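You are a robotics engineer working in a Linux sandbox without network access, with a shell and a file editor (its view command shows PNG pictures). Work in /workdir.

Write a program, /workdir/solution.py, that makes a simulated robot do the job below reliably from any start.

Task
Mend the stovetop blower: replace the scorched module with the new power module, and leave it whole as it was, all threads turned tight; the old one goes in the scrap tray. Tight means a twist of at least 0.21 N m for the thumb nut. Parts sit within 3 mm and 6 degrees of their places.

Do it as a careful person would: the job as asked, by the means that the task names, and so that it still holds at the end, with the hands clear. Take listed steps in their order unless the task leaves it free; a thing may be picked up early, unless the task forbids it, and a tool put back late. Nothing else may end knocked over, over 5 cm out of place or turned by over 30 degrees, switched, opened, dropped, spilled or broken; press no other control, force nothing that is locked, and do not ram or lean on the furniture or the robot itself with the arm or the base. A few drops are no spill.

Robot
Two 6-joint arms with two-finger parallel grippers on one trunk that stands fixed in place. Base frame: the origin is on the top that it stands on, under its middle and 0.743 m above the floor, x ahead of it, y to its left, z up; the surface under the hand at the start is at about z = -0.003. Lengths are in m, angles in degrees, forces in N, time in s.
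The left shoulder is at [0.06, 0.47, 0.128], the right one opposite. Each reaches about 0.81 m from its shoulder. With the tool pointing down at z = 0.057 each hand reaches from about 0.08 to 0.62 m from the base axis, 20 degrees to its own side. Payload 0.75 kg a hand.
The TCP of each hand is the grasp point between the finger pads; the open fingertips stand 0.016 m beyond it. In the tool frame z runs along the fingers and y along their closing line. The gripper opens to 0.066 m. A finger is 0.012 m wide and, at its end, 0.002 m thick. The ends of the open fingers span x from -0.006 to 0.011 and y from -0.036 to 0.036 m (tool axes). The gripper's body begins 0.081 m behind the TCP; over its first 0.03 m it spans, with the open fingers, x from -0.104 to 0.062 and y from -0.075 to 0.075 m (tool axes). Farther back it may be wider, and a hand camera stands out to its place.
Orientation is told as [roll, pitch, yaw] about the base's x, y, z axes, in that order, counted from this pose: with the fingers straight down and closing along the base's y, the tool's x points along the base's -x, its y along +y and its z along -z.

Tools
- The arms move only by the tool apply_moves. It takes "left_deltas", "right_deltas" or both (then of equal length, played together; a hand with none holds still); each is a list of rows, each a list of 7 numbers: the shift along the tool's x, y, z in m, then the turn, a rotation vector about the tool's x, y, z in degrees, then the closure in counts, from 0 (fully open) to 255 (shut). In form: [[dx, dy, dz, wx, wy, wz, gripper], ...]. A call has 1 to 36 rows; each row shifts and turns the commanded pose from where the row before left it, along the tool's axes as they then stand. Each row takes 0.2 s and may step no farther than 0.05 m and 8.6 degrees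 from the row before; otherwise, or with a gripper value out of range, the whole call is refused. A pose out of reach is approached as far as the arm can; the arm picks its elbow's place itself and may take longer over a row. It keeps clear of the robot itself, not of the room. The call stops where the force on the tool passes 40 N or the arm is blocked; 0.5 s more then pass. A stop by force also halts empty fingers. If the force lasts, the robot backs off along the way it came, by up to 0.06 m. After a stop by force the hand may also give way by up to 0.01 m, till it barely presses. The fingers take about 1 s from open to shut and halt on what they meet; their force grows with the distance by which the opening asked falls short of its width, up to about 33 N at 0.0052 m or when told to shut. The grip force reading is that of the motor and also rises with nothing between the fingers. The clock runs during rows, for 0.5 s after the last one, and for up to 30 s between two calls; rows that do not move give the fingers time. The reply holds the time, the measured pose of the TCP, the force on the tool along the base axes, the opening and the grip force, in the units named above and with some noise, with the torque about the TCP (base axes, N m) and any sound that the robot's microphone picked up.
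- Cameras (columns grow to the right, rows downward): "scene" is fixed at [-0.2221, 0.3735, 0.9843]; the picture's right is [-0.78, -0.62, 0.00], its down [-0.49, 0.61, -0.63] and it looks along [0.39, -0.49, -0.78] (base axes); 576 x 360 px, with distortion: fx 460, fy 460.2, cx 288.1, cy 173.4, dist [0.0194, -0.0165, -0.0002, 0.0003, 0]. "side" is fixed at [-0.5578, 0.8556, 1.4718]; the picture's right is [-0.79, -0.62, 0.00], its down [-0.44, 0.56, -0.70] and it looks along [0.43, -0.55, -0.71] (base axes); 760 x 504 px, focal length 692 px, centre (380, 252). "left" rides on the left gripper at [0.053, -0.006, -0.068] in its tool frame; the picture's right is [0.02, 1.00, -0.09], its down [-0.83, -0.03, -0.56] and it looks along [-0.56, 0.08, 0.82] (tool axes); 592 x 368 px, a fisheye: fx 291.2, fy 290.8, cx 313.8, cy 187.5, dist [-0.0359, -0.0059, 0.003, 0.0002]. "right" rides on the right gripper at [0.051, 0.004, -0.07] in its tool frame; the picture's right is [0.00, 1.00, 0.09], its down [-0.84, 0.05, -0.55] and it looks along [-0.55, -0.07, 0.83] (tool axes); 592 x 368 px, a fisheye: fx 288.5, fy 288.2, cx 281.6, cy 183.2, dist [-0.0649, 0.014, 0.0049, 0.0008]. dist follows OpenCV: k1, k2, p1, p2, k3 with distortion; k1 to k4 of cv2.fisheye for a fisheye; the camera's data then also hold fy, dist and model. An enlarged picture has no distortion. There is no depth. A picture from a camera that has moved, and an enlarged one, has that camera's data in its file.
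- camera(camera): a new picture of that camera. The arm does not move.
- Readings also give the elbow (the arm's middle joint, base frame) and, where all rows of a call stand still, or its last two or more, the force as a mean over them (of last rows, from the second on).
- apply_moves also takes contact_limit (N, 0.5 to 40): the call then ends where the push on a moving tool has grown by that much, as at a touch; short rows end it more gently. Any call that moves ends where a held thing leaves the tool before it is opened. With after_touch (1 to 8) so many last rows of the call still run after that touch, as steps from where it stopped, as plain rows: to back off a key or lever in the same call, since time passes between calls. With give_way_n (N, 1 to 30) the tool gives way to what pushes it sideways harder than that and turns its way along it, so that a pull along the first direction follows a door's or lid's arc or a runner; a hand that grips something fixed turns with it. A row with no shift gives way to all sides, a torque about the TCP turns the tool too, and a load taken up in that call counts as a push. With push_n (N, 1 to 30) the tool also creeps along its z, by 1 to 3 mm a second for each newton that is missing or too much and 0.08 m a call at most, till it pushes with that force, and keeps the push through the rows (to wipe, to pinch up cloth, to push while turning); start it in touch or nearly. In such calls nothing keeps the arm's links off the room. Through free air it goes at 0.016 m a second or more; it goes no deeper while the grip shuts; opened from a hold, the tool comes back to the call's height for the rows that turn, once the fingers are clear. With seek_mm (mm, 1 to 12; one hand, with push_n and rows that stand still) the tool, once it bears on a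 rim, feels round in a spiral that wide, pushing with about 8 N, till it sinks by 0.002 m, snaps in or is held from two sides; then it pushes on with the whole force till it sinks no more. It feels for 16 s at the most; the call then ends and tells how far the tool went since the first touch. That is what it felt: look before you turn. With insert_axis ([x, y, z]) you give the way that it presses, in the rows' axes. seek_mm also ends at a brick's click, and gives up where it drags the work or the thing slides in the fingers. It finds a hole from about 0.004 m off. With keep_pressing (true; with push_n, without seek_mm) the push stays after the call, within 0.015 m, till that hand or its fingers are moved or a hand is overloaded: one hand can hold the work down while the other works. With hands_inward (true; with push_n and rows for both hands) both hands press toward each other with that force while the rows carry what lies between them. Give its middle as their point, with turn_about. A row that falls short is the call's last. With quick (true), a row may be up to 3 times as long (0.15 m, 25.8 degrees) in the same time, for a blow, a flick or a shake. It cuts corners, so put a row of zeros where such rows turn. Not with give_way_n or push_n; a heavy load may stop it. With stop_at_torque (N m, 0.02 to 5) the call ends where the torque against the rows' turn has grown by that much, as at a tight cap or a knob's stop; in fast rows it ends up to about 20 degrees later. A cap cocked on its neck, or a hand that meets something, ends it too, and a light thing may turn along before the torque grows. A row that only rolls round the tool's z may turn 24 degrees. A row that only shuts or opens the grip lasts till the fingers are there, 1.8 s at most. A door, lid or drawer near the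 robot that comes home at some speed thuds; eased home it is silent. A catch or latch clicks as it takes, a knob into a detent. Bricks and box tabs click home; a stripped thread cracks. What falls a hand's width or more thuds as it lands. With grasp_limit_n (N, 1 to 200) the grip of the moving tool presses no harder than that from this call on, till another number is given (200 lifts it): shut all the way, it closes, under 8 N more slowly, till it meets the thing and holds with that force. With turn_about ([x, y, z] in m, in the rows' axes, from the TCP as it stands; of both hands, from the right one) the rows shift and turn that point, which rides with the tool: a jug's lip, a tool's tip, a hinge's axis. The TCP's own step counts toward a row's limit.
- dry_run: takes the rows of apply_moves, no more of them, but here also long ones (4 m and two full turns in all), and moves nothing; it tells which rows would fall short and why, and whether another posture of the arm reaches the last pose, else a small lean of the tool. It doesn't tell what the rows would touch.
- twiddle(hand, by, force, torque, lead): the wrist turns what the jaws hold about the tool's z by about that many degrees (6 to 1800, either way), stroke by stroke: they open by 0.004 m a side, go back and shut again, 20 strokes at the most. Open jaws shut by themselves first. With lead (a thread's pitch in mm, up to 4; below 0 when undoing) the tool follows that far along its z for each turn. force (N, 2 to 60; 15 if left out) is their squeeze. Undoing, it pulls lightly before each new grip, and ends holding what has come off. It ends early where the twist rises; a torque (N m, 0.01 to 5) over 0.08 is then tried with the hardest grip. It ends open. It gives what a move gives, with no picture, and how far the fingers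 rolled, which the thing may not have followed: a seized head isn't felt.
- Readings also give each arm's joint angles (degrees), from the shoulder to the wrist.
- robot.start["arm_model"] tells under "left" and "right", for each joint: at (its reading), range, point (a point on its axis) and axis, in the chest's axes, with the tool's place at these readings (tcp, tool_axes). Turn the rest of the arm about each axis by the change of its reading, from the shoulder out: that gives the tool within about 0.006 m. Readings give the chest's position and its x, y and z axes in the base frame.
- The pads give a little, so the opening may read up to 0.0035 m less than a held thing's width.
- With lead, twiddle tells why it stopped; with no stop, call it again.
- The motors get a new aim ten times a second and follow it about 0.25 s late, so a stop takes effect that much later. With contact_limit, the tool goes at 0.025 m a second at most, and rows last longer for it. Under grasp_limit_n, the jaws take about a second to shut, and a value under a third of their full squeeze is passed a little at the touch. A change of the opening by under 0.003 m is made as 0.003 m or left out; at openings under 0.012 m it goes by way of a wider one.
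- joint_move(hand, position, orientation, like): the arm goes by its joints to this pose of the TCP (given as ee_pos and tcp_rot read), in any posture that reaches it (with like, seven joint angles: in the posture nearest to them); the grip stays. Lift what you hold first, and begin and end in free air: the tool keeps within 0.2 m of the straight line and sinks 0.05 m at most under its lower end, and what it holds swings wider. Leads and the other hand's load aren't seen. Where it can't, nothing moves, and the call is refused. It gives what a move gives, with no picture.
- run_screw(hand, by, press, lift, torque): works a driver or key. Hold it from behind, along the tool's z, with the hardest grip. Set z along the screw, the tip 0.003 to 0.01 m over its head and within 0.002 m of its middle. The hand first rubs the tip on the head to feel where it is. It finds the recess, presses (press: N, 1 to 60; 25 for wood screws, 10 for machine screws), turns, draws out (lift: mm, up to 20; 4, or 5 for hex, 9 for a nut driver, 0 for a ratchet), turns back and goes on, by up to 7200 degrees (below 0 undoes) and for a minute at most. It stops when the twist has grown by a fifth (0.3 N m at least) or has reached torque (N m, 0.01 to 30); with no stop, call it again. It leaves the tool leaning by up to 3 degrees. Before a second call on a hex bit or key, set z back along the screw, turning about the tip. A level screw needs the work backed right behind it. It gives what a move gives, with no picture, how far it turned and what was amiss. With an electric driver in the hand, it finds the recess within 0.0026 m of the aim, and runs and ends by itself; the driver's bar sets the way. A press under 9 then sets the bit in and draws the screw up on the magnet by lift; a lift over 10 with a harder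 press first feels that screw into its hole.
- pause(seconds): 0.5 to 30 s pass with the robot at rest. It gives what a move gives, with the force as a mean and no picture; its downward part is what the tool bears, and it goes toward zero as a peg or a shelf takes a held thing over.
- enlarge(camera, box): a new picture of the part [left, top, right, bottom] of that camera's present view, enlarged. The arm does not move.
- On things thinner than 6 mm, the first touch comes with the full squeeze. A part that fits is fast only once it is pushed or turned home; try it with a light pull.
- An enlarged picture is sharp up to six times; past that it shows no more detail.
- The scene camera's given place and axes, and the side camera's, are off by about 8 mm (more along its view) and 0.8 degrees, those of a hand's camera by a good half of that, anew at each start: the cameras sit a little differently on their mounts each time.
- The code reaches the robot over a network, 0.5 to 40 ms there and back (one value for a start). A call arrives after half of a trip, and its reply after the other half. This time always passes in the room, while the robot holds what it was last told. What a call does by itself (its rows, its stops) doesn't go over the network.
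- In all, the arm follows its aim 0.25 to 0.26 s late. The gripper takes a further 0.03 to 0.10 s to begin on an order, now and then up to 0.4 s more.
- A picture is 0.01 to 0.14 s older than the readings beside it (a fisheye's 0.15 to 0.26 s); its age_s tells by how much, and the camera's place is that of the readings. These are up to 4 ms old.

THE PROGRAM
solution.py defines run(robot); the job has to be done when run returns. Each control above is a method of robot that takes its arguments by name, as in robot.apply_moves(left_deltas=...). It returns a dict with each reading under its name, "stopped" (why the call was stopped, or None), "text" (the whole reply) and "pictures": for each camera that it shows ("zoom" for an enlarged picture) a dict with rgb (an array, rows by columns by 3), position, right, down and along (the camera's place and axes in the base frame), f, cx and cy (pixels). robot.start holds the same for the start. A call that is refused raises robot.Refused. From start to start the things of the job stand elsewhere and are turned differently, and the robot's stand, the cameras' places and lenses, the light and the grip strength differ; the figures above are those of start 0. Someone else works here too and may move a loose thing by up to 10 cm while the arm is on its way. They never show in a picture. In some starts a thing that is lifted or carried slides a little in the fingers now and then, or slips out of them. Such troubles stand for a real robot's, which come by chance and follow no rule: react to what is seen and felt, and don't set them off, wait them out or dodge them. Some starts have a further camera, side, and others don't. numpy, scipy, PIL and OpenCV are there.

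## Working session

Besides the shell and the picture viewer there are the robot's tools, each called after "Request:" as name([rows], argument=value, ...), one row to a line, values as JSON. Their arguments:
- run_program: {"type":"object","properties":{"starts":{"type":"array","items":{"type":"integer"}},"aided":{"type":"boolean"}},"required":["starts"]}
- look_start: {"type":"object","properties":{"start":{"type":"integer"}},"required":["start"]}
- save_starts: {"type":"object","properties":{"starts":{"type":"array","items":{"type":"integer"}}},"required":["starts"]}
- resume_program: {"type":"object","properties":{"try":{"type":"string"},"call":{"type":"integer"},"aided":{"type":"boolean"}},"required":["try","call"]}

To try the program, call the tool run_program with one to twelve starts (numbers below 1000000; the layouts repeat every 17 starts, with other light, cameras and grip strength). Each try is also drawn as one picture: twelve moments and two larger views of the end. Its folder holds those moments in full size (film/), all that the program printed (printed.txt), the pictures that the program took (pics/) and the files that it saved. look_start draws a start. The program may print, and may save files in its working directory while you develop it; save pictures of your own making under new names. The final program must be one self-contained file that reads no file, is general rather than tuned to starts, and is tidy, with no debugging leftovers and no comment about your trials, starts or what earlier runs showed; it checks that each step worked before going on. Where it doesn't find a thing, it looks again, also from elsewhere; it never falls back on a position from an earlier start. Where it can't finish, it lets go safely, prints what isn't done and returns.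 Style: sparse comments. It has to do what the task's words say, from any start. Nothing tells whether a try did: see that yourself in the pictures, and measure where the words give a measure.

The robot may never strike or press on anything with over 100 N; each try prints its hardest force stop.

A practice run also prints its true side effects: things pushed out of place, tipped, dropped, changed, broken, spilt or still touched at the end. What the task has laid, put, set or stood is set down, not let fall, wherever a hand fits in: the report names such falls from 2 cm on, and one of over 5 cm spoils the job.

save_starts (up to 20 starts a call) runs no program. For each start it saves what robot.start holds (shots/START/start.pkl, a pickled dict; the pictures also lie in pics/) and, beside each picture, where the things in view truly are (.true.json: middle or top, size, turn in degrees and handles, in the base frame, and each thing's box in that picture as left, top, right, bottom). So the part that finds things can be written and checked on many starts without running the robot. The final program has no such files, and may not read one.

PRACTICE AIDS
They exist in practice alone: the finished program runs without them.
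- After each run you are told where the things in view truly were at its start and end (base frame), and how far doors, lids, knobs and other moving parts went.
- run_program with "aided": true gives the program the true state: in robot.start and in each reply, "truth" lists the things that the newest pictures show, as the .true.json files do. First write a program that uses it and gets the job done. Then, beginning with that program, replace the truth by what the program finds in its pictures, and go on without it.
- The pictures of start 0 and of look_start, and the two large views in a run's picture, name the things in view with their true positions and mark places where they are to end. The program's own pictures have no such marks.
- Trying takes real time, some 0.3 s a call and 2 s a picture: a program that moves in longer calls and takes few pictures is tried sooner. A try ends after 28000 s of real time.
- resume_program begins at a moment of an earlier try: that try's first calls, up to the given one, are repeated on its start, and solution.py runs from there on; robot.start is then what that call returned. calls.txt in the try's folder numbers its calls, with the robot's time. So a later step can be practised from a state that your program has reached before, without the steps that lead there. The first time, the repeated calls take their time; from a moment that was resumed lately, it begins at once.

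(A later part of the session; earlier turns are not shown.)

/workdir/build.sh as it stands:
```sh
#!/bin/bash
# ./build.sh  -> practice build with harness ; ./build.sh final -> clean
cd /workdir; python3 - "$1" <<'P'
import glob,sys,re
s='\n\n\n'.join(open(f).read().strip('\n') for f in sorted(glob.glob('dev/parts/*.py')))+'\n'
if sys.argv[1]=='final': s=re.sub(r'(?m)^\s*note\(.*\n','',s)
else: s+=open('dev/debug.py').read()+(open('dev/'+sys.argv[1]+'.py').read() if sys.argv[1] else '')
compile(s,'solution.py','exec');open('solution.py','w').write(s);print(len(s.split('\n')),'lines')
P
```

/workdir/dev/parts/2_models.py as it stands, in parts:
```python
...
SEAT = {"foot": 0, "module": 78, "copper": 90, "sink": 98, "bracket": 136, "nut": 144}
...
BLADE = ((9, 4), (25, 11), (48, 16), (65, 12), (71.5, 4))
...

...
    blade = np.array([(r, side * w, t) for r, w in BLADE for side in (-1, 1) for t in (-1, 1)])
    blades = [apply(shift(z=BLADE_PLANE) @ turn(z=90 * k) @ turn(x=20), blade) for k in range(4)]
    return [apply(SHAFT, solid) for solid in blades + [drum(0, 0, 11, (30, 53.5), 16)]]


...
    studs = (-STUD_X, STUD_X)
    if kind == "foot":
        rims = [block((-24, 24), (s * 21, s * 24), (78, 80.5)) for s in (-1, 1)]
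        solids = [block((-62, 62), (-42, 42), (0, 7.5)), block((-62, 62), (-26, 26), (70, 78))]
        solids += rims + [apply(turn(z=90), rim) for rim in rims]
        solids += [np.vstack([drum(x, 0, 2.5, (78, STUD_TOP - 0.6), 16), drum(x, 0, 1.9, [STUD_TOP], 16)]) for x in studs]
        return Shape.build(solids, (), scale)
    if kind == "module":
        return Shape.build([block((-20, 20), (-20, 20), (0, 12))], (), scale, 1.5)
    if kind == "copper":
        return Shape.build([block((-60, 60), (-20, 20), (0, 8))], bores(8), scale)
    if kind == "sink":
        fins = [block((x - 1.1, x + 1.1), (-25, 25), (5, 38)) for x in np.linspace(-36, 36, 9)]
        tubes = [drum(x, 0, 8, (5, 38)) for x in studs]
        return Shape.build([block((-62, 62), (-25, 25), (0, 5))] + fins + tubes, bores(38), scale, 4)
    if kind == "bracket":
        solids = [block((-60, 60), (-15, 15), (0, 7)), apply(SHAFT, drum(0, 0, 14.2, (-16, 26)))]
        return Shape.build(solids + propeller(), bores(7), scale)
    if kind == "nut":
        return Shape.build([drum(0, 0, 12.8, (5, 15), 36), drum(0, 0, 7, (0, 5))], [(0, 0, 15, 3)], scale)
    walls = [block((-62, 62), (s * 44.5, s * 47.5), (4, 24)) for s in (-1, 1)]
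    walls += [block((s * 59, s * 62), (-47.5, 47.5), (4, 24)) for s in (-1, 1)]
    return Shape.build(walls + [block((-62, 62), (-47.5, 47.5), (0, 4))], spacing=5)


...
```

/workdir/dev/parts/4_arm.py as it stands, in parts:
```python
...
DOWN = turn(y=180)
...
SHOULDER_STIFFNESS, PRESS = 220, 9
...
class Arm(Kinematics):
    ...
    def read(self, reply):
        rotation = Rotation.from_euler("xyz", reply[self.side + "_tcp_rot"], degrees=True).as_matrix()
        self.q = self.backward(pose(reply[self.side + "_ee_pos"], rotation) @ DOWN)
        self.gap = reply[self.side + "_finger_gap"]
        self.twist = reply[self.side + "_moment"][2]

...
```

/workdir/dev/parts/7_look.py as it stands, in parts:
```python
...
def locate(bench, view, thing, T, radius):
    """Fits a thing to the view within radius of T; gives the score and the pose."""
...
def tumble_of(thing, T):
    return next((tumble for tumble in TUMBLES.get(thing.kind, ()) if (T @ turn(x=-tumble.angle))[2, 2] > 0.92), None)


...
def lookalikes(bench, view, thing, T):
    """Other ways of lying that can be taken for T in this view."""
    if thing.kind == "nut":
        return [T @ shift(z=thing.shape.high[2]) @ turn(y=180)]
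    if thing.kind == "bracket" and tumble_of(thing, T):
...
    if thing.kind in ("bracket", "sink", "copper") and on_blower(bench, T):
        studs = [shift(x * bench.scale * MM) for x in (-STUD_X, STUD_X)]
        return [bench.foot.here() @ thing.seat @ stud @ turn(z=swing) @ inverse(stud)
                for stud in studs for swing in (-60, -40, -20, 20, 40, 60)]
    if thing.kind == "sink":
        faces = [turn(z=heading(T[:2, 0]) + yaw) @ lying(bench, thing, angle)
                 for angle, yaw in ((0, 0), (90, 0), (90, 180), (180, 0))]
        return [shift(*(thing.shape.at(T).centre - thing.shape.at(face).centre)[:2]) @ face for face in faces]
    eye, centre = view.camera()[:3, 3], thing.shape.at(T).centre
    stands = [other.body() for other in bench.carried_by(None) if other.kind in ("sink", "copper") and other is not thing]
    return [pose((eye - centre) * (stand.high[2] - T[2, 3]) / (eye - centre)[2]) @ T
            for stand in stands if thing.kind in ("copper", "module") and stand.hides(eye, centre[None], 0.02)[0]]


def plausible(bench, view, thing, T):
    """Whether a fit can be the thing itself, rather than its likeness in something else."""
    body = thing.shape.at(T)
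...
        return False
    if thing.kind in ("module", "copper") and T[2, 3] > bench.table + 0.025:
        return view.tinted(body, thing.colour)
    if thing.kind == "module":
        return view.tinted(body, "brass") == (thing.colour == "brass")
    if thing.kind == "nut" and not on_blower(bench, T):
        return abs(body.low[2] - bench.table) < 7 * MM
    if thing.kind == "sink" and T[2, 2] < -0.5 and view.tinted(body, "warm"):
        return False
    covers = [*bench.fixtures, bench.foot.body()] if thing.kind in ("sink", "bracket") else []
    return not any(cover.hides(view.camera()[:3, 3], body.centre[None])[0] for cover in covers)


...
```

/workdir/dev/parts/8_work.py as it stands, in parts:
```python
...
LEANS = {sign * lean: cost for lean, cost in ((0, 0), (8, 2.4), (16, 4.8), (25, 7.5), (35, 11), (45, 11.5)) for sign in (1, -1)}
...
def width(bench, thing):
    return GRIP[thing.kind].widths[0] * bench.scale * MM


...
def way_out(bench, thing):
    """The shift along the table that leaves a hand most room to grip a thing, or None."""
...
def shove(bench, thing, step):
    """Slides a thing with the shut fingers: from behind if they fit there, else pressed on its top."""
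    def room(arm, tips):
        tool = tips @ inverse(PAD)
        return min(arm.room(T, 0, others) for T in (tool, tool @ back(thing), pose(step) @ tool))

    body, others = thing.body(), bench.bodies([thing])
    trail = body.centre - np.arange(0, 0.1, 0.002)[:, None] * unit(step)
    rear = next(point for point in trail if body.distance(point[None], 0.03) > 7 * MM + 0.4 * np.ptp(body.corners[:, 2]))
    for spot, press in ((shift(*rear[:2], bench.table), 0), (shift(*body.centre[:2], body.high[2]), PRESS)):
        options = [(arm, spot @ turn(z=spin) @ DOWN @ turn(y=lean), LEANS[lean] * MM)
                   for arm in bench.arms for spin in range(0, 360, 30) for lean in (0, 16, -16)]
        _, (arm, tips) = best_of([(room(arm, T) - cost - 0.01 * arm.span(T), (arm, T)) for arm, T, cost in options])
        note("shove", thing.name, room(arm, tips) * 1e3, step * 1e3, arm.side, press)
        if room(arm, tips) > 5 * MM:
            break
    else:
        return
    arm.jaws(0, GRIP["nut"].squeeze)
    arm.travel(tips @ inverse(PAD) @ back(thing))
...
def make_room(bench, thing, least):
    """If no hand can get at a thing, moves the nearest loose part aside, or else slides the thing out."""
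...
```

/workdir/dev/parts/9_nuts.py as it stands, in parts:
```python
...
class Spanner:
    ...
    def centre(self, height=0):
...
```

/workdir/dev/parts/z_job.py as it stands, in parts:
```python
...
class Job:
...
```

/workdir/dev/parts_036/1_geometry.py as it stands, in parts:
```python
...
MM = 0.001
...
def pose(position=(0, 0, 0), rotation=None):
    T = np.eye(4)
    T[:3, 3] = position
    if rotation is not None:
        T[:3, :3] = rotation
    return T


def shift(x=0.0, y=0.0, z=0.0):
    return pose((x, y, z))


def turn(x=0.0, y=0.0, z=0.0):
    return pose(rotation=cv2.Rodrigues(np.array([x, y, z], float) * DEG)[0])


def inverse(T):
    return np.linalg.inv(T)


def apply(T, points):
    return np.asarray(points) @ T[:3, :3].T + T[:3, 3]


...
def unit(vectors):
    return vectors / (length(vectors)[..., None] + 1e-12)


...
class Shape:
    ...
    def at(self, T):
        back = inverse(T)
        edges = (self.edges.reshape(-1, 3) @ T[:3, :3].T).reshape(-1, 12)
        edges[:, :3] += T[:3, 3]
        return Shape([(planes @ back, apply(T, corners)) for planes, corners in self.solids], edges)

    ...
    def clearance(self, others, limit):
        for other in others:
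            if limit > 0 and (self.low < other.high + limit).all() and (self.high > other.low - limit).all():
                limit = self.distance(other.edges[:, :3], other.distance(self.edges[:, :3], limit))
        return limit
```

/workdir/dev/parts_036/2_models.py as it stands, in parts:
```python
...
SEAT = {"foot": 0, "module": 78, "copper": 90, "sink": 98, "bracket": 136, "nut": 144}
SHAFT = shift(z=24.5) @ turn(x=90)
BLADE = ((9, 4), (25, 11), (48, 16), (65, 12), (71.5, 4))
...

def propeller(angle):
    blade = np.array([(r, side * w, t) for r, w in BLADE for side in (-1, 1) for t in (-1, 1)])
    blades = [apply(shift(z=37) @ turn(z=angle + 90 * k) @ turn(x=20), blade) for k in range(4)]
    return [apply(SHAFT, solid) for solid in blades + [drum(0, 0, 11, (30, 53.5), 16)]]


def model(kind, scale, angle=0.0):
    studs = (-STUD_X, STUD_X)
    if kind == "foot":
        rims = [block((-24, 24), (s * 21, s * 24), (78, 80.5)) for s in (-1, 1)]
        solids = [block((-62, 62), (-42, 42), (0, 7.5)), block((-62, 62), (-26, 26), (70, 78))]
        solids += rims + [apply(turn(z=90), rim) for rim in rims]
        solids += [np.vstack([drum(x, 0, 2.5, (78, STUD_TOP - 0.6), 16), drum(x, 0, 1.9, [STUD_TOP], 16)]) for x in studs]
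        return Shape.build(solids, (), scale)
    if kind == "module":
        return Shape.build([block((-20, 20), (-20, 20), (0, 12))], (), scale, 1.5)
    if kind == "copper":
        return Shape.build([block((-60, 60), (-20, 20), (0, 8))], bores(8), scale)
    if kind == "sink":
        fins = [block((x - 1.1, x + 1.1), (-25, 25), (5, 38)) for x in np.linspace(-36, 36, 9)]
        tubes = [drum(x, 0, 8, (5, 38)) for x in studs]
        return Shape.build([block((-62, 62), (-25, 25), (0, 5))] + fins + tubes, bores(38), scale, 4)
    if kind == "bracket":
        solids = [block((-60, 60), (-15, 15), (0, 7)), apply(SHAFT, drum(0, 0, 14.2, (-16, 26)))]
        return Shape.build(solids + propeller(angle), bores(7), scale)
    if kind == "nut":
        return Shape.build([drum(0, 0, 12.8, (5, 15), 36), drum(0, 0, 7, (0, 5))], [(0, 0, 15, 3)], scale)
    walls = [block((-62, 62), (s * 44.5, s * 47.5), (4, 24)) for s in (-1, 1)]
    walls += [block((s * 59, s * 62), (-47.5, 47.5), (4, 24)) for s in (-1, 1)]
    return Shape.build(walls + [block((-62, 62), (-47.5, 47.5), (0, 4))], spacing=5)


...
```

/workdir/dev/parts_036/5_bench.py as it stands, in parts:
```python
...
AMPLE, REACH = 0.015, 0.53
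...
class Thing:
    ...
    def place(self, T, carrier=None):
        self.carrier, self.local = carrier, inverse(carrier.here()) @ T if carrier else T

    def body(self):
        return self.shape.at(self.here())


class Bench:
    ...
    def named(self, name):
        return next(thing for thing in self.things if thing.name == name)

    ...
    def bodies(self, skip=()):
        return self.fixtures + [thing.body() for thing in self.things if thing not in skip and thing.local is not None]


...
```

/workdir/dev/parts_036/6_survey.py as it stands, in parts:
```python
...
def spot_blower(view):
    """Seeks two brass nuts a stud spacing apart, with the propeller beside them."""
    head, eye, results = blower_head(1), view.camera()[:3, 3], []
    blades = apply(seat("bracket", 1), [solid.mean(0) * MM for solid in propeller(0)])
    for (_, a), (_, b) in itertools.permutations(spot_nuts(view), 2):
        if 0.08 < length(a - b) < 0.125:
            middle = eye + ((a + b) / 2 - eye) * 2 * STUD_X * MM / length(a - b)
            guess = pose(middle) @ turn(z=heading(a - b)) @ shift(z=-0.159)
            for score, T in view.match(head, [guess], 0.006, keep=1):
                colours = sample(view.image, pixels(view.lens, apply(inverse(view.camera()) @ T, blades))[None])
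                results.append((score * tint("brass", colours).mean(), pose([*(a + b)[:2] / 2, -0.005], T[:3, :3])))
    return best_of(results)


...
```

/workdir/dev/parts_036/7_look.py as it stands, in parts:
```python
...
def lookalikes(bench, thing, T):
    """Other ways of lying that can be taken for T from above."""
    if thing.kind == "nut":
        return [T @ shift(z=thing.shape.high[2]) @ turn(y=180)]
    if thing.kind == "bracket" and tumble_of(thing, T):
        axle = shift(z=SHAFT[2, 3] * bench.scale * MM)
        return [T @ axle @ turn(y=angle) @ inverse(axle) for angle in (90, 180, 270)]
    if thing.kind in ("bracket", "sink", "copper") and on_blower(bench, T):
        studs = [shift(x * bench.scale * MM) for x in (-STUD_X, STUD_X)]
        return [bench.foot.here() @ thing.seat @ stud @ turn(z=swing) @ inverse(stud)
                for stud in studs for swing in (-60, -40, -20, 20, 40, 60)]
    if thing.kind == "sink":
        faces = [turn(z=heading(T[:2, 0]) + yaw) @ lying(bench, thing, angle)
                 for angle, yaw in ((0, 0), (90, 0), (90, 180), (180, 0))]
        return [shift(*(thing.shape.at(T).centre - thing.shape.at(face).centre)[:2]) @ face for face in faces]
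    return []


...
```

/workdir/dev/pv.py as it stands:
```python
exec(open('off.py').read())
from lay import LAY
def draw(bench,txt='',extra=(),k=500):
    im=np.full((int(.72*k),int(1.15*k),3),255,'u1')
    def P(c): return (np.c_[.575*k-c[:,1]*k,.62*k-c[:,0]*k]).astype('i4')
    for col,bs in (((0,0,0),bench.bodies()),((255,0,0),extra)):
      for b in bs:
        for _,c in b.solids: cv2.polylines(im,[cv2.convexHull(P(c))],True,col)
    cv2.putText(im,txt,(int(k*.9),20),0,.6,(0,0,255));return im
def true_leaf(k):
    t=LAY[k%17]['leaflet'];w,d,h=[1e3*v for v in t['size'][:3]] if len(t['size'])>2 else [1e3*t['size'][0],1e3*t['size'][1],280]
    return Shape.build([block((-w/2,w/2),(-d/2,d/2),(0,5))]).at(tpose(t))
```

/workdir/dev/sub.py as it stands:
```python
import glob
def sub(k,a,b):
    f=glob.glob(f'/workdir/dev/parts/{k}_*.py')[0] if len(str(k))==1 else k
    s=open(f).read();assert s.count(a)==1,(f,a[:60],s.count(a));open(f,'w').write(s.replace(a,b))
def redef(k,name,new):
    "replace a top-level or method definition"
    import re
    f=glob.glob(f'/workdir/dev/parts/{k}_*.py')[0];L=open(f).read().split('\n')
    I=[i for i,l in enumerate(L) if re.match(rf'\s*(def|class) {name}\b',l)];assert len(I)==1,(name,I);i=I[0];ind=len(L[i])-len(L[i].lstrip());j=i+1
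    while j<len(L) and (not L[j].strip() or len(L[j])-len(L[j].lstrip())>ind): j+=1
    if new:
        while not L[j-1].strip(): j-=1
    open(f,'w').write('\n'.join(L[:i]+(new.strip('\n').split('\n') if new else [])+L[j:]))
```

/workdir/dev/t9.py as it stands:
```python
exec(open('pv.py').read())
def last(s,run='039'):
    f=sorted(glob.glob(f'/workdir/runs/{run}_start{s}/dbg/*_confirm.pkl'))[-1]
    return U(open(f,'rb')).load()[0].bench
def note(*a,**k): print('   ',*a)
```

View /workdir/pics/m.png

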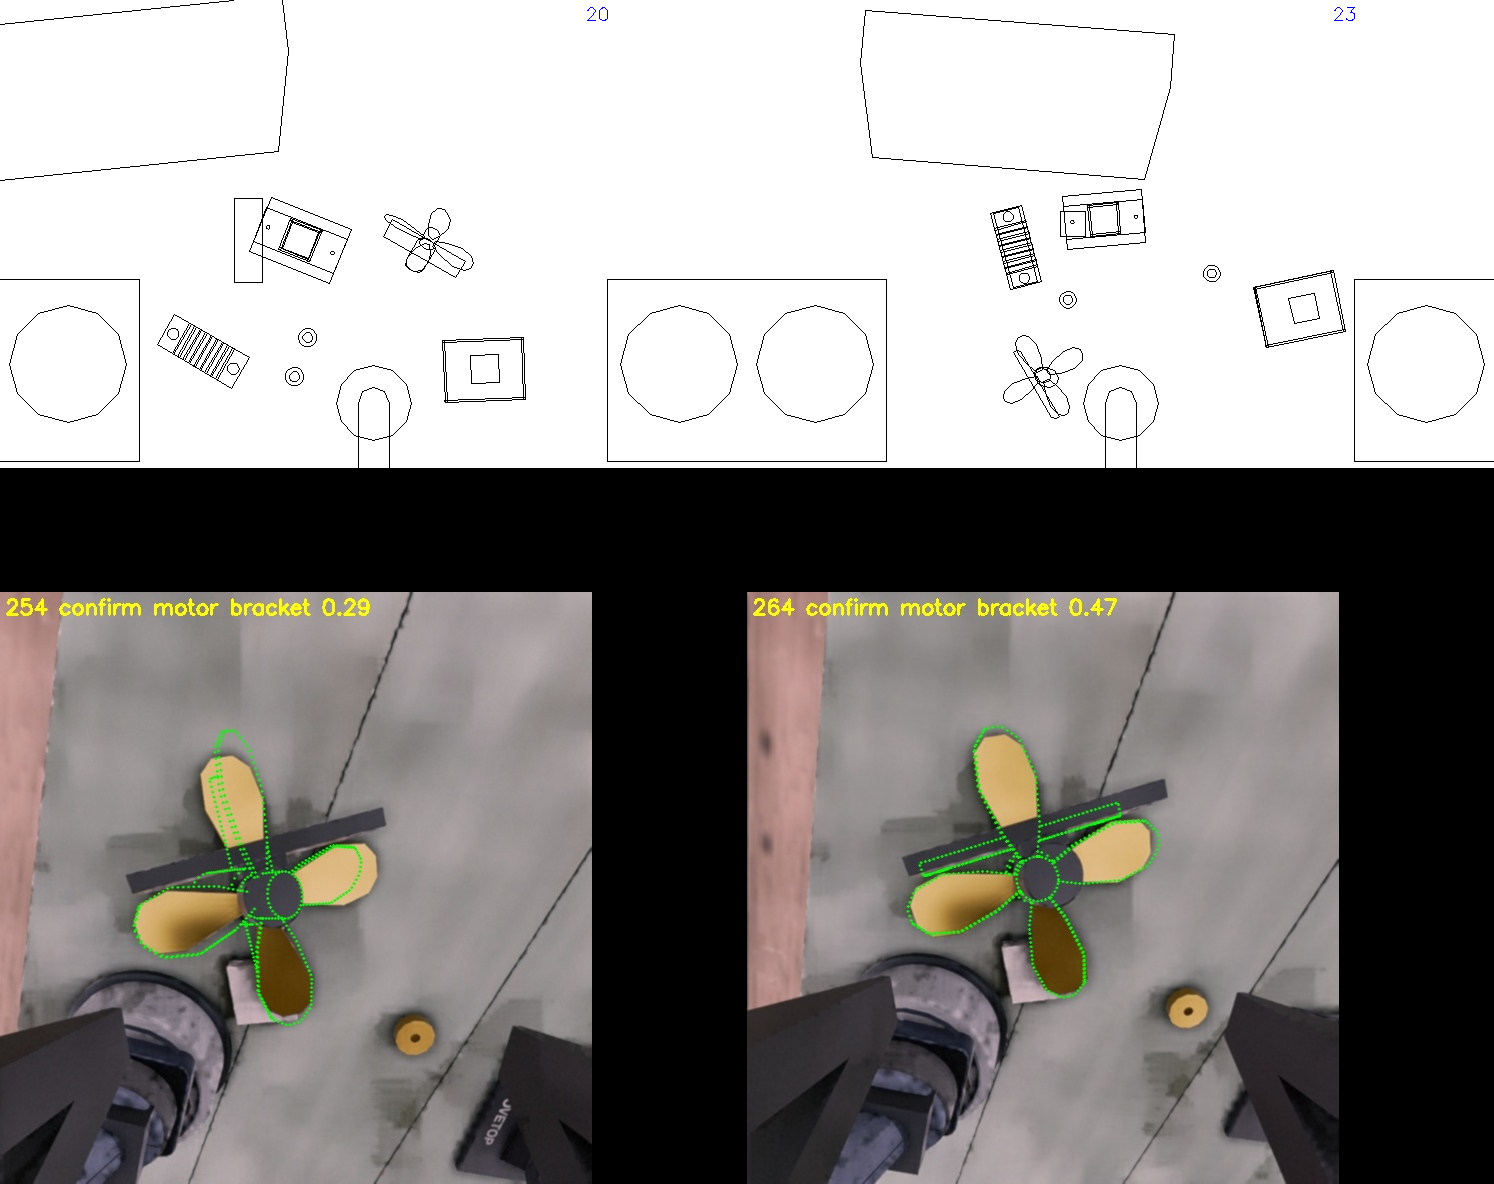

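```bash
cd /workdir/dev; python3 - <<'E'
from sub import *
sub(7,'''        axle = shift(z=SHAFT[2, 3] * bench.scale * MM)
        return [T @ axle @ turn(y=angle) @ inverse(axle) for angle in (90, 180, 270)]
''','''        hub = pose(apply(SHAFT, [0, 0, BLADE_PLANE]) * bench.scale * MM)
        return [T @ hub @ turn(y=angle) @ turn(z=flip) @ inverse(hub) for angle in range(0, 360, 90) for flip in (0, 180)]
''')
sub(7,'''    body = thing.shape.at(T)
    if thing.kind in ("module", "copper") and T''','''    body = thing.shape.at(T)
    if body.low[2] < bench.table - 0.012 - 2 * view.arm.doubt:
        return False
    if thing.kind in ("module", "copper") and T''')
sub(2,'SHAFT = shift(z=24.5) @ turn(x=90)','SHAFT, BLADE_PLANE = shift(z=24.5) @ turn(x=90), 37')
sub(2,'def propeller(angle):','def propeller():')
sub(2,'shift(z=37) @ turn(z=angle + 90 * k)','shift(z=BLADE_PLANE) @ turn(z=90 * k)')
sub(2,'def model(kind, scale, angle=0.0):','def model(kind, scale):')
sub(2,'propeller(angle)','propeller()')
sub(6,'propeller(0)','propeller()')
E
python3 - <<'E'
exec(open('t9.py').read())
for n,J,(v,name,T) in dbg('039_start23','0264_confirm'):
    b=J.bench;t=b.named(name)
    for G in lookalikes(b,v,t,T):
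        s,F=locate(b,v,t,G,0.01);print(round(s,2),(F[:3,3]*1e3).round(),plausible(b,v,t,F),tumble_of(t,F) and tumble_of(t,F).angle, t.shape.at(F).low[2].round(3))
for n,J,(v,name,T) in dbg('039_start20','*_confirm'):
    if name!='copper plate': continue
    b=J.bench;t=b.named(name);t.place(T);print(n,(T[:3,3]*1e3).round(),T[2,:3].round(2),round(t.body().clearance(b.bodies([t]),AMPLE)*1e3,1),way_out(b,t))
E
grep -n "shove" ../runs/039*/log.txt | head
```

```text
0.47 [ 27. 133. -20.] False -90 -0.043
0.54 [ 34. 148.  46.] True 85 -0.004
0.36 [ 60. 124. -20.] False -90 -0.042
0.29 [ 66. 140.  50.] True 85 0.001
0.37 [ 53.  92. -13.] False -90 -0.038
0.35 [ 60. 109.  54.] True 85 -0.003
0.37 [ 20. 100. -13.] False -90 -0.036
0.34 [ 26. 115.  59.] True 85 0.001
20:0339_confirm [134. 254.  43.] [ 0. -0.  1.] 8.1 [0.012 0.    0.   ]
20:0347_confirm [249. 189.  -0.] [-0. -0.  1.] -2.3 [0.01035276 0.03863703 0.        ]
20:0488_confirm [250. 189.  -1.] [-0. -0.  1.] -2.9 [0.02       0.03464102 0.        ]
20:0498_confirm [250. 191.   2.] [-0. -0.  1.] 0.2 [0.02828427 0.02828427 0.        ]
20:0508_confirm [251. 189.  -5.] [-0. -0.  1.] -3.3 [0.02       0.03464102 0.        ]
20:0518_confirm [249. 191.  -1.] [-0.  0.  1.] -3.3 [0.02828427 0.02828427 0.        ]
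20:0528_confirm [250. 192.  -7.] [-0.  0.  1.] -3.9 [0.02       0.03464102 0.        ]
20:0538_confirm [249. 190.   4.] [-0.01 -0.    1.  ] 2.3 [0.02       0.03464102 0.        ]
../runs/039_start19/log.txt:482:486 shove copper plate 10.60 [-77.3 20.7 0.0] right 0
../runs/039_start19/log.txt:1015:958 shove first nut -12.61 [-0.0 -25.0 0.0] right 0
../runs/039_start19/log.txt:1016:958 shove first nut -4.76 [-0.0 -25.0 0.0] right 9
../runs/039_start19/log.txt:1023:958 shove first nut -12.61 [-0.0 -25.0 0.0] right 0
../runs/039_start19/log.txt:1024:958 shove first nut -4.76 [-0.0 -25.0 0.0] right 9
../runs/039_start19/log.txt:1031:958 shove first nut -12.61 [-0.0 -25.0 0.0] right 0
../runs/039_start19/log.txt:1032:958 shove first nut -4.76 [-0.0 -25.0 0.0] right 9
../runs/039_start19/log.txt:1039:958 shove first nut -12.61 [-0.0 -25.0 0.0] right 0
../runs/039_start19/log.txt:1040:958 shove first nut -4.76 [-0.0 -25.0 0.0] right 9
../runs/039_start19/log.txt:1047:958 shove first nut -12.61 [-0.0 -25.0 0.0] right 0
```

```bash
cd /workdir; grep -v "moved\|touch\|head pan" runs/039_start20/log.txt | awk '$1>=478 && $1<=489' | uniq -c | cut -c5-120 | head -24; cd dev; python3 - <<'E'
exec(open('t9.py').read())
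def shove(*a): print('SHOVE',a[2])
def set_down(*a): print('SETDOWN',a[1].name)
for n,J,(v,name,T) in dbg('039_start20','0488_confirm'):
    b=J.bench;t=b.named(name);t.place(T);make_room(b,t,4*MM)
E
```

```text
  1 478 look motor bracket 0.64 [-0.5 0.5 0.1 0.4 0.4 0.3]
  5 478 grip copper plate -1000.00
  1 478 shove copper plate -0.21 [20.0 34.6 0.0] left 0
  1 478 shove copper plate -1.49 [20.0 34.6 0.0] left 9
  5 478 grip copper plate -1000.00
  1 478 shove copper plate -0.21 [20.0 34.6 0.0] left 0
  1 478 shove copper plate -1.49 [20.0 34.6 0.0] left 9
  5 478 grip copper plate -1000.00
  1 478 shove copper plate -0.21 [20.0 34.6 0.0] left 0
  1 478 shove copper plate -1.49 [20.0 34.6 0.0] left 9
  5 478 grip copper plate -1000.00
  1 478 shove copper plate -0.21 [20.0 34.6 0.0] left 0
  1 478 shove copper plate -1.49 [20.0 34.6 0.0] left 9
  1 479 grip copper plate -1000.00
  1 479 AGAIN the hand can't get at the copper plate
  1 488 confirm copper plate 0.60 [249.8 188.9 -1.0]
  1 488 truth True copper plate [250.0 189.0 7.0] [129.0 43.0 9.0] mine [249.8 188.9 3.3] [-0.0 -0.0 10.0]
  5 488 grip copper plate -1000.00
  1 488 shove copper plate -0.16 [20.0 34.6 0.0] left 0
  1 488 shove copper plate -1.94 [20.0 34.6 0.0] left 9
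  5 488 grip copper plate -1000.00
  1 488 shove copper plate -0.16 [20.0 34.6 0.0] left 0
  1 488 shove copper plate -1.94 [20.0 34.6 0.0] left 9
  5 488 grip copper plate -1000.00
    grip copper plate -1000.0
    grip copper plate -1000.0
SHOVE [0.02       0.03464102 0.        ]
```

```bash
cd /workdir/dev; python3 - <<'E'
from sub import *
sub(8,'''    for spot, press in ((shift(*rear[:2], bench.table), 0), (shift(*body.centre[:2], body.high[2]), PRESS)):''',
'''    front = body.centre + unit(step) * width(bench, thing) / 4
    for spot, press in ((shift(*rear[:2], bench.table), 0), (shift(*front[:2], body.high[2]), PRESS)):''')
sub(8,'''        options = [(arm, spot @ turn(z=spin) @ DOWN @ turn(y=lean), LEANS[lean] * MM)
                   for arm in bench.arms for spin in range(0, 360, 30) for lean in (0, 16, -16)]''','''        options = [(arm, spot @ turn(z=spin) @ DOWN @ turn(y=lean), LEANS[lean] * MM / 2)
                   for arm in bench.arms for spin in range(0, 360, 30) for lean in (0, 16, -16, 25, -25)]''')
E
python3 - <<'E'
exec(open('t9.py').read())
for n,J,(v,name,T) in dbg('039_start20','0488_confirm'):
    b=J.bench;t=b.named(name);t.place(T);t0=time.time()
    try: make_room(b,t,4*MM)
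    except AttributeError as e: print('goes',time.time()-t0)
E
cd ..; grep -v "moved\|head pan\| grip " runs/039_start19/log.txt | awk '$1>=486 && $1<=508' | cut -c1-140; echo; grep -v "moved\|touch\|head pan\| grip " runs/039_start24/log.txt | sed -n '/put_on copper/,/put_on motor/p' | grep -v "look heat\|look copper" | cut -c1-130
```

```text
    grip copper plate -1000.0
    grip copper plate -1000.0
    shove copper plate -0.1626761329959238 [20.         34.64101615  0.        ] left 0
    shove copper plate 9.43555898877485 [20.         34.64101615  0.        ] left 9
goes 2.897752285003662
486 look heat sink 0.74 [-0.0 0.1 -0.1 0.1 0.0 -0.0]
486 shove copper plate 10.60 [-77.3 20.7 0.0] right 0
493 touch 4.10 1.90
494 touch 2.55 -0.65
495 touch 0.00 -0.65
501 confirm copper plate 0.70 [74.6 -146.8 -6.0]
501 truth True copper plate [70.0 -148.0 0.0] [130.0 43.0 9.0] mine [74.6 -146.8 -1.6] [0.0 0.0 10.0]
504 look copper plate 0.72 [-0.3 -0.4 0.2 0.0 -0.0 -0.0]

384 ===== put_on copper plate 954 1028
391 closed copper plate -0.45 [0.2 -0.3 0.0 -0.4 -0.1 -0.3]
397 look blower 0.52 [-0.2 0.0 0.5 -0.0 0.1 -0.4]
409 entry 0 0 [5.0 5.0] [0.1 -0.6 59.9 0.3 1.0 0.1]
411 entry 0 0 [10.4 11.8] [0.2 -0.4 53.8 1.3 1.5 0.1]
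416 mounted copper plate [-0.6 0.6 -1.6 0.9 0.3 0.2]
419 look blower 0.64 [-0.2 0.2 -2.0 -0.0 0.0 0.3]
419 misfit copper plate 0.82 [-2.5 -0.5 3.7 0.0 0.0 -0.1]
419 AGAIN the copper plate isn't home in its seat
427 closed copper plate -0.45 [0.1 0.2 -0.4 -0.2 0.1 -0.0]
433 look blower 0.58 [-0.4 1.0 2.0 0.0 -0.0 -0.1]
445 entry 0 0 [5.0 5.1] [-0.1 -0.1 59.9 0.1 0.1 -0.2]
447 entry 0 0 [10.5 12.3] [-0.0 -0.1 53.6 1.3 0.7 -0.2]
451 mounted copper plate [0.0 0.6 -0.6 0.5 0.1 0.1]
454 look blower 0.63 [0.2 -0.1 -1.6 -0.1 0.0 0.3]
454 misfit copper plate 0.76 [-0.6 -0.6 2.6 -0.4 1.7 -0.2]
454 ===== put_on heat sink 1068 1134
461 closed heat sink -0.72 [-0.8 0.8 -1.2 0.1 0.0 -0.2]
467 look blower 0.57 [1.3 5.4 1.6 0.1 -0.0 -0.1]
478 entry 0 0 [-0.2 0.0] [0.0 0.7 57.2 0.1 -0.2 -0.1]
491 entry 0 0 [0.2 -0.6] [0.4 0.1 57.4 -0.5 0.0 -0.1]
503 entry 0 0 [0.3 -0.6] [1.3 -0.0 57.3 -0.6 -0.1 0.2]
522 entry 0 0 [0.4 -0.4] [-1.4 0.2 57.1 -0.5 -0.1 -0.0]
531 entry 0 0 [0.2 -0.6] [-0.1 1.0 57.3 -0.4 0.1 0.1]
538 entry 0 0 [0.2 -0.6] [0.1 -1.3 57.4 -0.5 -0.0 0.0]
546 entry 0 0 [0.1 -0.6] [1.5 1.6 57.4 -0.4 0.2 0.2]
553 entry 0 0 [0.4 -0.4] [-1.8 -1.5 57.2 -0.5 -0.1 -0.2]
561 entry 0 0 [0.1 -0.7] [1.6 -1.9 57.4 -0.5 0.2 0.0]
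579 entry 0 0 [0.6 -0.4] [-1.8 1.7 57.0 -0.7 -0.2 0.0]
581 AGAIN the heat sink doesn't go onto the studs
587 look blower 0.56 [-1.6 -4.9 0.0 0.0 -0.0 0.2]
597 entry 0 0 [4.2 4.5] [-0.0 -0.3 52.8 0.3 0.4 -0.2]
599 entry 0 0 [10.3 12.3] [0.2 -0.6 45.8 1.4 0.7 -0.2]
601 entry 0 0 [17.4 21.2] [0.2 -0.6 37.8 2.7 1.4 -0.2]
605 mounted heat sink [0.3 -0.5 -0.6 0.5 0.1 -0.1]
608 look blower 0.62 [0.3 -0.3 0.1 -0.1 -0.0 -0.2]
608 misfit heat sink 0.64 [0.1 0.0 0.0 0.1 -0.2 0.0]
608 ===== put_on motor bracket 1338 1432
```

```bash
cd /workdir; grep "INJECT\|=====\|AGAIN\|truth True\|!!\|shove" runs/039_start33/log.txt | cut -c1-150 | head -44
```

```text
0 ===== survey  0 0
74 ===== take_off first nut 176 178
155 ===== take_off second nut 403 490
235 ===== take_off motor bracket 623 741
258 ===== take_off heat sink 673 783
271 !! stopped in row 28 (left hand): the held thing left the tool; the commanded pose is now the measured one ['heard: thud', 'stopped in row 28 (lef
272 AGAIN stopped in row 28 (left hand): the held thing left the tool; the commanded pose is now the measured one
283 truth True heat sink [297.0 129.0 17.0] [116.0 47.0 36.0] mine [299.4 128.6 14.0] [-0.0 0.0 10.0]
283 ===== take_off copper plate 730 830
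304 !! None ['heard: thud']
306 INJECT copper plate [292.1 118.2 184.1] 0.00
306 AGAIN injected
318 truth True copper plate [348.0 86.0 3.0] [113.0 38.0 8.0] mine [349.7 84.6 -0.5] [-0.0 -0.1 10.0]
318 ===== scrap scorched module 796 877
346 ===== put_on power module 861 925
384 ===== put_on copper plate 934 987
400 INJECT heat sink [300.6 127.8 38.7] 0.00
400 AGAIN injected
411 truth True heat sink [296.0 129.0 17.0] [116.0 47.0 36.0] mine [299.0 127.7 14.3] [-0.0 0.0 10.0]
429 shove copper plate -17.73 [-52.0 30.0 0.0] left 0
429 shove copper plate 5.35 [-52.0 30.0 0.0] left 9
443 truth True copper plate [306.0 109.0 3.0] [113.0 38.0 8.0] mine [308.5 107.6 -0.2] [0.0 -0.1 10.0]
478 !! stopped in row 7 (left hand): the held thing left the tool; the commanded pose is now the measured one ['stopped in row 7 (left hand): the held
479 AGAIN stopped in row 7 (left hand): the held thing left the tool; the commanded pose is now the measured one
492 truth True copper plate [107.0 74.0 7.0] [113.0 38.0 8.0] mine [110.0 73.1 5.7] [-0.0 0.0 10.0]
516 shove copper plate 0.59 [6.5 24.1 0.0] left 0
516 shove copper plate 10.77 [6.5 24.1 0.0] left 9
531 truth True copper plate [111.0 94.0 7.0] [113.0 38.0 8.0] mine [113.4 93.5 4.8] [-0.1 0.0 10.0]
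714 AGAIN the copper plate doesn't go onto the studs
741 ===== put_on heat sink 1593 1552
759 INJECT heat sink [161.7 10.9 158.4] 0.00
759 AGAIN injected
764 truth True heat sink [159.0 12.0 109.0] [116.0 47.0 36.0] mine [161.4 11.7 105.5] [0.0 -0.1 10.0]
765 ===== put_on motor bracket 1640 1595
805 ===== put_on second nut 1720 1658
875 ===== put_on first nut 1902 1834
956 ===== tighten  2124 2057
1343 ===== stand_back  2690 2773
1344 ===== stand_back  2695 2775
```

```bash
cd /workdir; cat tw; ./tw '039_start33' | tail -n 22 | cut -c1-260; for s in 24 27 30 31 32; do echo $s $(grep snug runs/039_start$s/log.txt | awk '{printf "%s ",$NF}'); done
```

```text
#!/usr/bin/env python3
# tw RUNGLOB : compact view of nut work
import sys,glob,re,numpy as np
for d in sorted(glob.glob('/workdir/runs/'+sys.argv[1])):
    print('##',d.split('start')[1],end='');on=False
    for l in open(d+'/log.txt'):
        w=l.replace('[',' ').replace(']',' ').split()
        if len(w)<2: continue
        if w[1]=='=====':
            on=w[2] in('tighten','run_down') or (len(sys.argv)>2 and 'nut' in w)
            if on: print('\n'+w[0],*w[2:4],end=': ')
        if not on: continue
        if w[1]=='step': print('%d'%round(100*(0.225*float(w[3])+float(w[4])/10)/2),end=' ')
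        if w[1]=='misfit': print('<%s>'%w[-4],end=' ')
        if w[1]=='look' and w[2]=='blower' and (abs(float(w[-1]))>2 or max(abs(float(w[-6])),abs(float(w[-5])))>3): print('(%d,%d,%d°)'%tuple(round(float(w[k])) for k in(-6,-5,-1)),end=' ')
        if w[1]=='snug': print('=%s%s\n  '%(w[2][0],w[-1]),end=' ')
        if w[1]=='pull': print('PULL',*w[2:],end=' ')
        if w[1] in('!!','AGAIN'): print('{'+w[0],l.split(None,1)[1].strip()[:70]+'}',end=' ')
    print()
## 33
956 tighten 2124: <1.2> 4 3 4 10 <1.8> 1 1 9 6 <1.2> 6 6 9 8 <1.4> 5 1 5 4 <0.5> =f0
   <0.9> 8 11 7 10 9 11 <1.9> 7 4 5 5 9 10 <0.7> 11 9 8 6 7 6 <1.6> =s0
   <0.5> 9 4 0 7 <0.6> 9 4 10 10 <0.4> 3 4 6 3 <1.2> 2 9 9 5 <0.7> =f0
   <0.7> 7 5 7 4 8 8 <1.2> 4 4 10 11 5 5 <0.8> 3 8 8 10 4 4 <0.7> =s0
   <0.2> 8 7 6 7 <0.2> 7 3 8 3 <-0.1> 1 8 6 3 <-0.3> 8 6 5 5 <-0.5> =f0
   <0.4> 5 6 6 13 18 17 <0.4> 17 11 25 32 33 36 37 <0.1> =s1
   <-0.7> 19 22 24 26 22 <0.1> 29 30 31 34 38 <0.3> =f1
   <-0.3> 8 2 7 43 <0.4> =s2
   <-0.6> 25 28 18 7 15 37 35 43 <0.1> =f2
   
24 0 0 0 1 2 2 2
27 0 0 0 0 1 2 2 2
30 0 0 0 1 2 2 2
31 0 0 0 1 2 2 2
32 0 0 0 0 0 1 1 2 2
```

```bash
cd /workdir; grep "=====" runs/039_start29/log.txt | tail -n 6; ls runs/039_start25/dbg/*step* runs/039_start23/dbg/*step* | tr '\n' ' '; for s in 19 24 33; do rm -f runs/039_start$s/dbg/*.pkl; done; rm -f runs/039*/dbg/*_look.pkl runs/039*/dbg/*_scan.pkl; du -sh .; cat > dev/short.py <<'E'

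# ---- practice only: stop after a few steps
_work=Job.work
def work(s):
    s.steps=s.steps[:int(open('/workdir/dev/nsteps.txt').read())];_work(s)
Job.work=work
E
echo 1 > dev/nsteps.txt; n=$(grep "===== put_on first nut" runs/039_start29/log.txt | cut -d' ' -f1); printf "/workdir/runs/039_start29/dbg/%04d_step.pkl" $n > dev/resume.txt; cat dev/resume.txt; ./build.sh short
```

```text
521 ===== put_on second nut 1179 1205
583 ===== put_on first nut 1338 1365
1701 ===== unload  4052 3620
1701 ===== unload  4052 3620
1701 ===== stand_back  4052 3620
1701 ===== stand_back  4052 3620
runs/039_start23/dbg/0000_step.pkl runs/039_start23/dbg/0074_step.pkl runs/039_start23/dbg/0167_step.pkl runs/039_start23/dbg/0227_step.pkl runs/039_start23/dbg/0264_step.pkl runs/039_start23/dbg/0283_step.pkl runs/039_start23/dbg/0311_step.pkl runs/039_start23/dbg/0336_step.pkl runs/039_start23/dbg/0549_step.pkl runs/039_start23/dbg/0550_step.pkl runs/039_start25/dbg/0000_step.pkl runs/039_start25/dbg/0073_step.pkl runs/039_start25/dbg/0191_step.pkl 1.7G	.
/workdir/runs/039_start29/dbg/0583_step.pkl2141 lines
```

Request:
resume_program(try="039_start29", call=583)

```text
start 29: the program ran to its end; ended at 1684 s after 143 calls; force stops 0; side effects: the hand isn't clear of sf prop; picture: runs/040_start29/film.png
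truly, at the start (base frame, m): blower foot middle [0.092, -0.126, 0.072], turned -137.0 degrees; power module middle [0.207, -0.093, 0.004], turned -137.0 degrees; copper plate middle [0.092, -0.126, 0.087], turned -137.0 degrees; heat sink middle [0.092, -0.126, 0.108], turned -137.0 degrees; motor bracket middle [0.084, -0.117, 0.144], turned -137.0 degrees; propeller middle [0.065, -0.097, 0.15], turned -137.0 degrees; thumb nut middle [0.126, -0.094, 0.141], turned -137.0 degrees; thumb nut middle [0.058, -0.159, 0.141], turned 100.0 degrees; scorched module middle [0.092, -0.126, 0.077], turned -137.0 degrees; scrap top [0.237, -0.335, 0.003], turned -92.0 degrees; leaflet middle [0.39, 0.294, 0.133], turned -91.0 degrees; scrap tray middle [0.237, -0.335, 0.011], turned -92.0 degrees
truly, at the end (base frame, m): blower foot middle [0.095, -0.131, 0.072], turned -137.0 degrees; power module middle [0.095, -0.131, 0.077], turned 43.0 degrees; heat sink middle [0.095, -0.132, 0.108], turned -137.0 degrees; motor bracket middle [0.087, -0.123, 0.144], turned -137.0 degrees; propeller middle [0.068, -0.102, 0.15], turned -137.0 degrees; thumb nut middle [0.129, -0.099, 0.142], turned -125.0 degrees; thumb nut middle [0.06, -0.163, 0.142], turned 120.0 degrees; scorched module middle [0.233, -0.337, 0.008], turned 179.0 degrees; scrap top [0.237, -0.335, 0.003], turned -92.0 degrees; scrap tray middle [0.237, -0.335, 0.011], turned -92.0 degrees; leaflet middle [0.39, 0.294, 0.133], turned -91.0 degrees
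The blower is mended, and the scorched module is in the scrap tray.
726 calls 1356 s
```

```bash
cd /workdir; grep "confirm .* 0.[5-9]\|closed\|AGAIN\|mounted" runs/040*/log.txt | cut -c1-120 | head -30
```

```text
595 closed first nut -0.59 [-0.9 0.4 -1.1 0.5 -0.7 -0.5]
626 confirm first nut 0.77 [184.8 -197.6 7.6]
635 closed first nut -1.69 [-0.6 -1.4 -0.7 0.0 0.2 0.1]
653 confirm first nut 0.68 [139.3 -221.9 -4.7]
665 closed first nut 0.21 [-0.0 0.0 0.4 0.5 0.0 0.1]
681 mounted first nut [0.4 -0.0 4.5 -0.4 -0.0 0.2]
```

```bash
cd /workdir; rm -rf runs/040*/pics runs/040*/dbg/*.pkl; ls runs/039_start25/dbg/*confirm.pkl | tail -n 2; echo /workdir/runs/039_start23/dbg/0264_confirm.pkl > dev/resume.txt; echo 8 > dev/nsteps.txt
```

```text
runs/039_start25/dbg/0185_confirm.pkl
runs/039_start25/dbg/0189_confirm.pkl
```

Request:
resume_program(try="039_start23", call=264)

```text
start 23: the program ran to its end; ended at 1585 s after 316 calls; force stops 0; side effects: none; picture: runs/041_start23/film.png
truly, at the start (base frame, m): blower foot middle [0.285, 0.029, 0.07], turned -86.0 degrees; power module middle [0.08, 0.072, 0.0], turned 7.0 degrees; copper plate middle [0.285, 0.029, 0.086], turned -86.0 degrees; heat sink middle [0.285, 0.029, 0.108], turned -86.0 degrees; motor bracket middle [0.273, 0.028, 0.146], turned -86.0 degrees; propeller middle [0.244, 0.026, 0.151], turned -86.0 degrees; thumb nut middle [0.282, 0.078, 0.142], turned -86.0 degrees; thumb nut middle [0.289, -0.02, 0.143], turned -161.0 degrees; scorched module middle [0.285, 0.029, 0.076], turned -86.0 degrees; scrap top [0.147, -0.274, -0.002], turned -79.0 degrees; leaflet middle [0.462, 0.165, 0.121], turned -95.0 degrees; scrap tray middle [0.147, -0.274, 0.006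], turned -79.0 degrees
truly, at the end (base frame, m): blower foot middle [0.284, 0.027, 0.07], turned -85.0 degrees; power module middle [0.063, 0.065, 0.0], turned 23.0 degrees; copper plate middle [0.244, 0.163, 0.035], turned 14.0 degrees; heat sink middle [0.244, 0.162, 0.013], turned 14.0 degrees; motor bracket middle [0.046, 0.132, 0.034], turned 30.0 degrees; propeller middle [0.046, 0.12, 0.007], turned 30.0 degrees; thumb nut middle [0.165, 0.066, 0.001], turned 58.0 degrees; thumb nut middle [0.202, -0.139, 0.001], turned 108.0 degrees; scorched module middle [0.145, -0.276, 0.004], turned -169.0 degrees; scrap top [0.147, -0.274, -0.002], turned -79.0 degrees; scrap tray middle [0.147, -0.274, 0.006], turned -79.0 degrees; leaflet middle [0.462, 0.165, 0.121], turned -95.0 degrees
Mishap: the hand can't get at the power module
Mishap: the power module can't be found
Mishap: the hand can't get at the power module
Mishap: the hand can't get at the power module
Mishap: the hand can't get at the power module
Mishap: the hand can't get at the power module
Mishap: the hand can't get at the power module
Not done: put the power module on; put the copper plate on; put the heat sink on; put the motor bracket on.
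580 calls 1442 s
```

```bash
cd /workdir; grep "=====\|confirm .* 0.[4-9]\|closed\|AGAIN\|mounted\|shove" runs/041*/log.txt | cut -c1-120 | head -50
```

```text
264 ===== take_off motor bracket 0 658
286 confirm motor bracket 0.55 [32.4 148.1 53.8]
286 ===== take_off heat sink 773 727
295 closed heat sink -0.75 [-0.0 1.4 0.7 -0.2 -0.0 -0.0]
306 ===== take_off copper plate 811 762
323 closed copper plate -0.64 [0.2 0.3 0.4 -0.3 -0.2 -0.1]
334 ===== scrap scorched module 862 803
337 confirm scrap tray 0.56 [144.4 -275.2 -2.0]
346 closed scorched module 6.26 [-1.9 0.3 -3.3 -0.0 0.3 -0.1]
353 closed scorched module -1.24 [-0.5 1.3 2.5 0.2 0.7 -0.1]
367 confirm scrap tray 0.53 [144.3 -275.3 -1.9]
367 ===== put_on power module 929 855
370 AGAIN the hand can't get at the power module
386 confirm power module 0.82 [59.2 61.4 -5.7]
420 confirm power module 0.51 [374.1 173.3 -7.4]
426 confirm power module 0.47 [366.9 74.8 -6.6]
432 confirm power module 0.44 [256.6 66.9 -5.6]
449 AGAIN the power module can't be found
495 confirm power module 0.50 [373.7 129.7 -5.3]
497 confirm power module 0.59 [373.0 119.2 -5.4]
497 shove power module -23.54 [-30.0 52.0 0.0] left 0
497 shove power module -5.91 [-30.0 52.0 0.0] left 9
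497 shove power module -23.54 [-30.0 52.0 0.0] left 0
497 shove power module -5.91 [-30.0 52.0 0.0] left 9
497 shove power module -23.54 [-30.0 52.0 0.0] left 0
497 shove power module -5.91 [-30.0 52.0 0.0] left 9
497 shove power module -23.54 [-30.0 52.0 0.0] left 0
497 shove power module -5.91 [-30.0 52.0 0.0] left 9
497 shove power module -23.54 [-30.0 52.0 0.0] left 0
497 shove power module -5.91 [-30.0 52.0 0.0] left 9
497 shove power module -23.54 [-30.0 52.0 0.0] left 0
497 shove power module -5.91 [-30.0 52.0 0.0] left 9
498 AGAIN the hand can't get at the power module
506 confirm power module 0.71 [283.3 66.6 -7.3]
506 shove power module -5.43 [-77.3 -20.7 0.0] left 0
506 shove power module -4.66 [-77.3 -20.7 0.0] left 9
506 shove power module -5.43 [-77.3 -20.7 0.0] left 0
506 shove power module -4.66 [-77.3 -20.7 0.0] left 9
506 shove power module -5.43 [-77.3 -20.7 0.0] left 0
506 shove power module -4.66 [-77.3 -20.7 0.0] left 9
506 shove power module -5.43 [-77.3 -20.7 0.0] left 0
506 shove power module -4.66 [-77.3 -20.7 0.0] left 9
506 shove power module -5.43 [-77.3 -20.7 0.0] left 0
506 shove power module -4.66 [-77.3 -20.7 0.0] left 9
506 shove power module -5.43 [-77.3 -20.7 0.0] left 0
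506 shove power module -4.66 [-77.3 -20.7 0.0] left 9
507 AGAIN the hand can't get at the power module
520 confirm power module 0.45 [298.8 68.7 -5.1]
552 confirm power module 0.61 [376.8 131.8 -2.8]
552 shove power module -31.19 [-42.4 42.4 0.0] left 0
```

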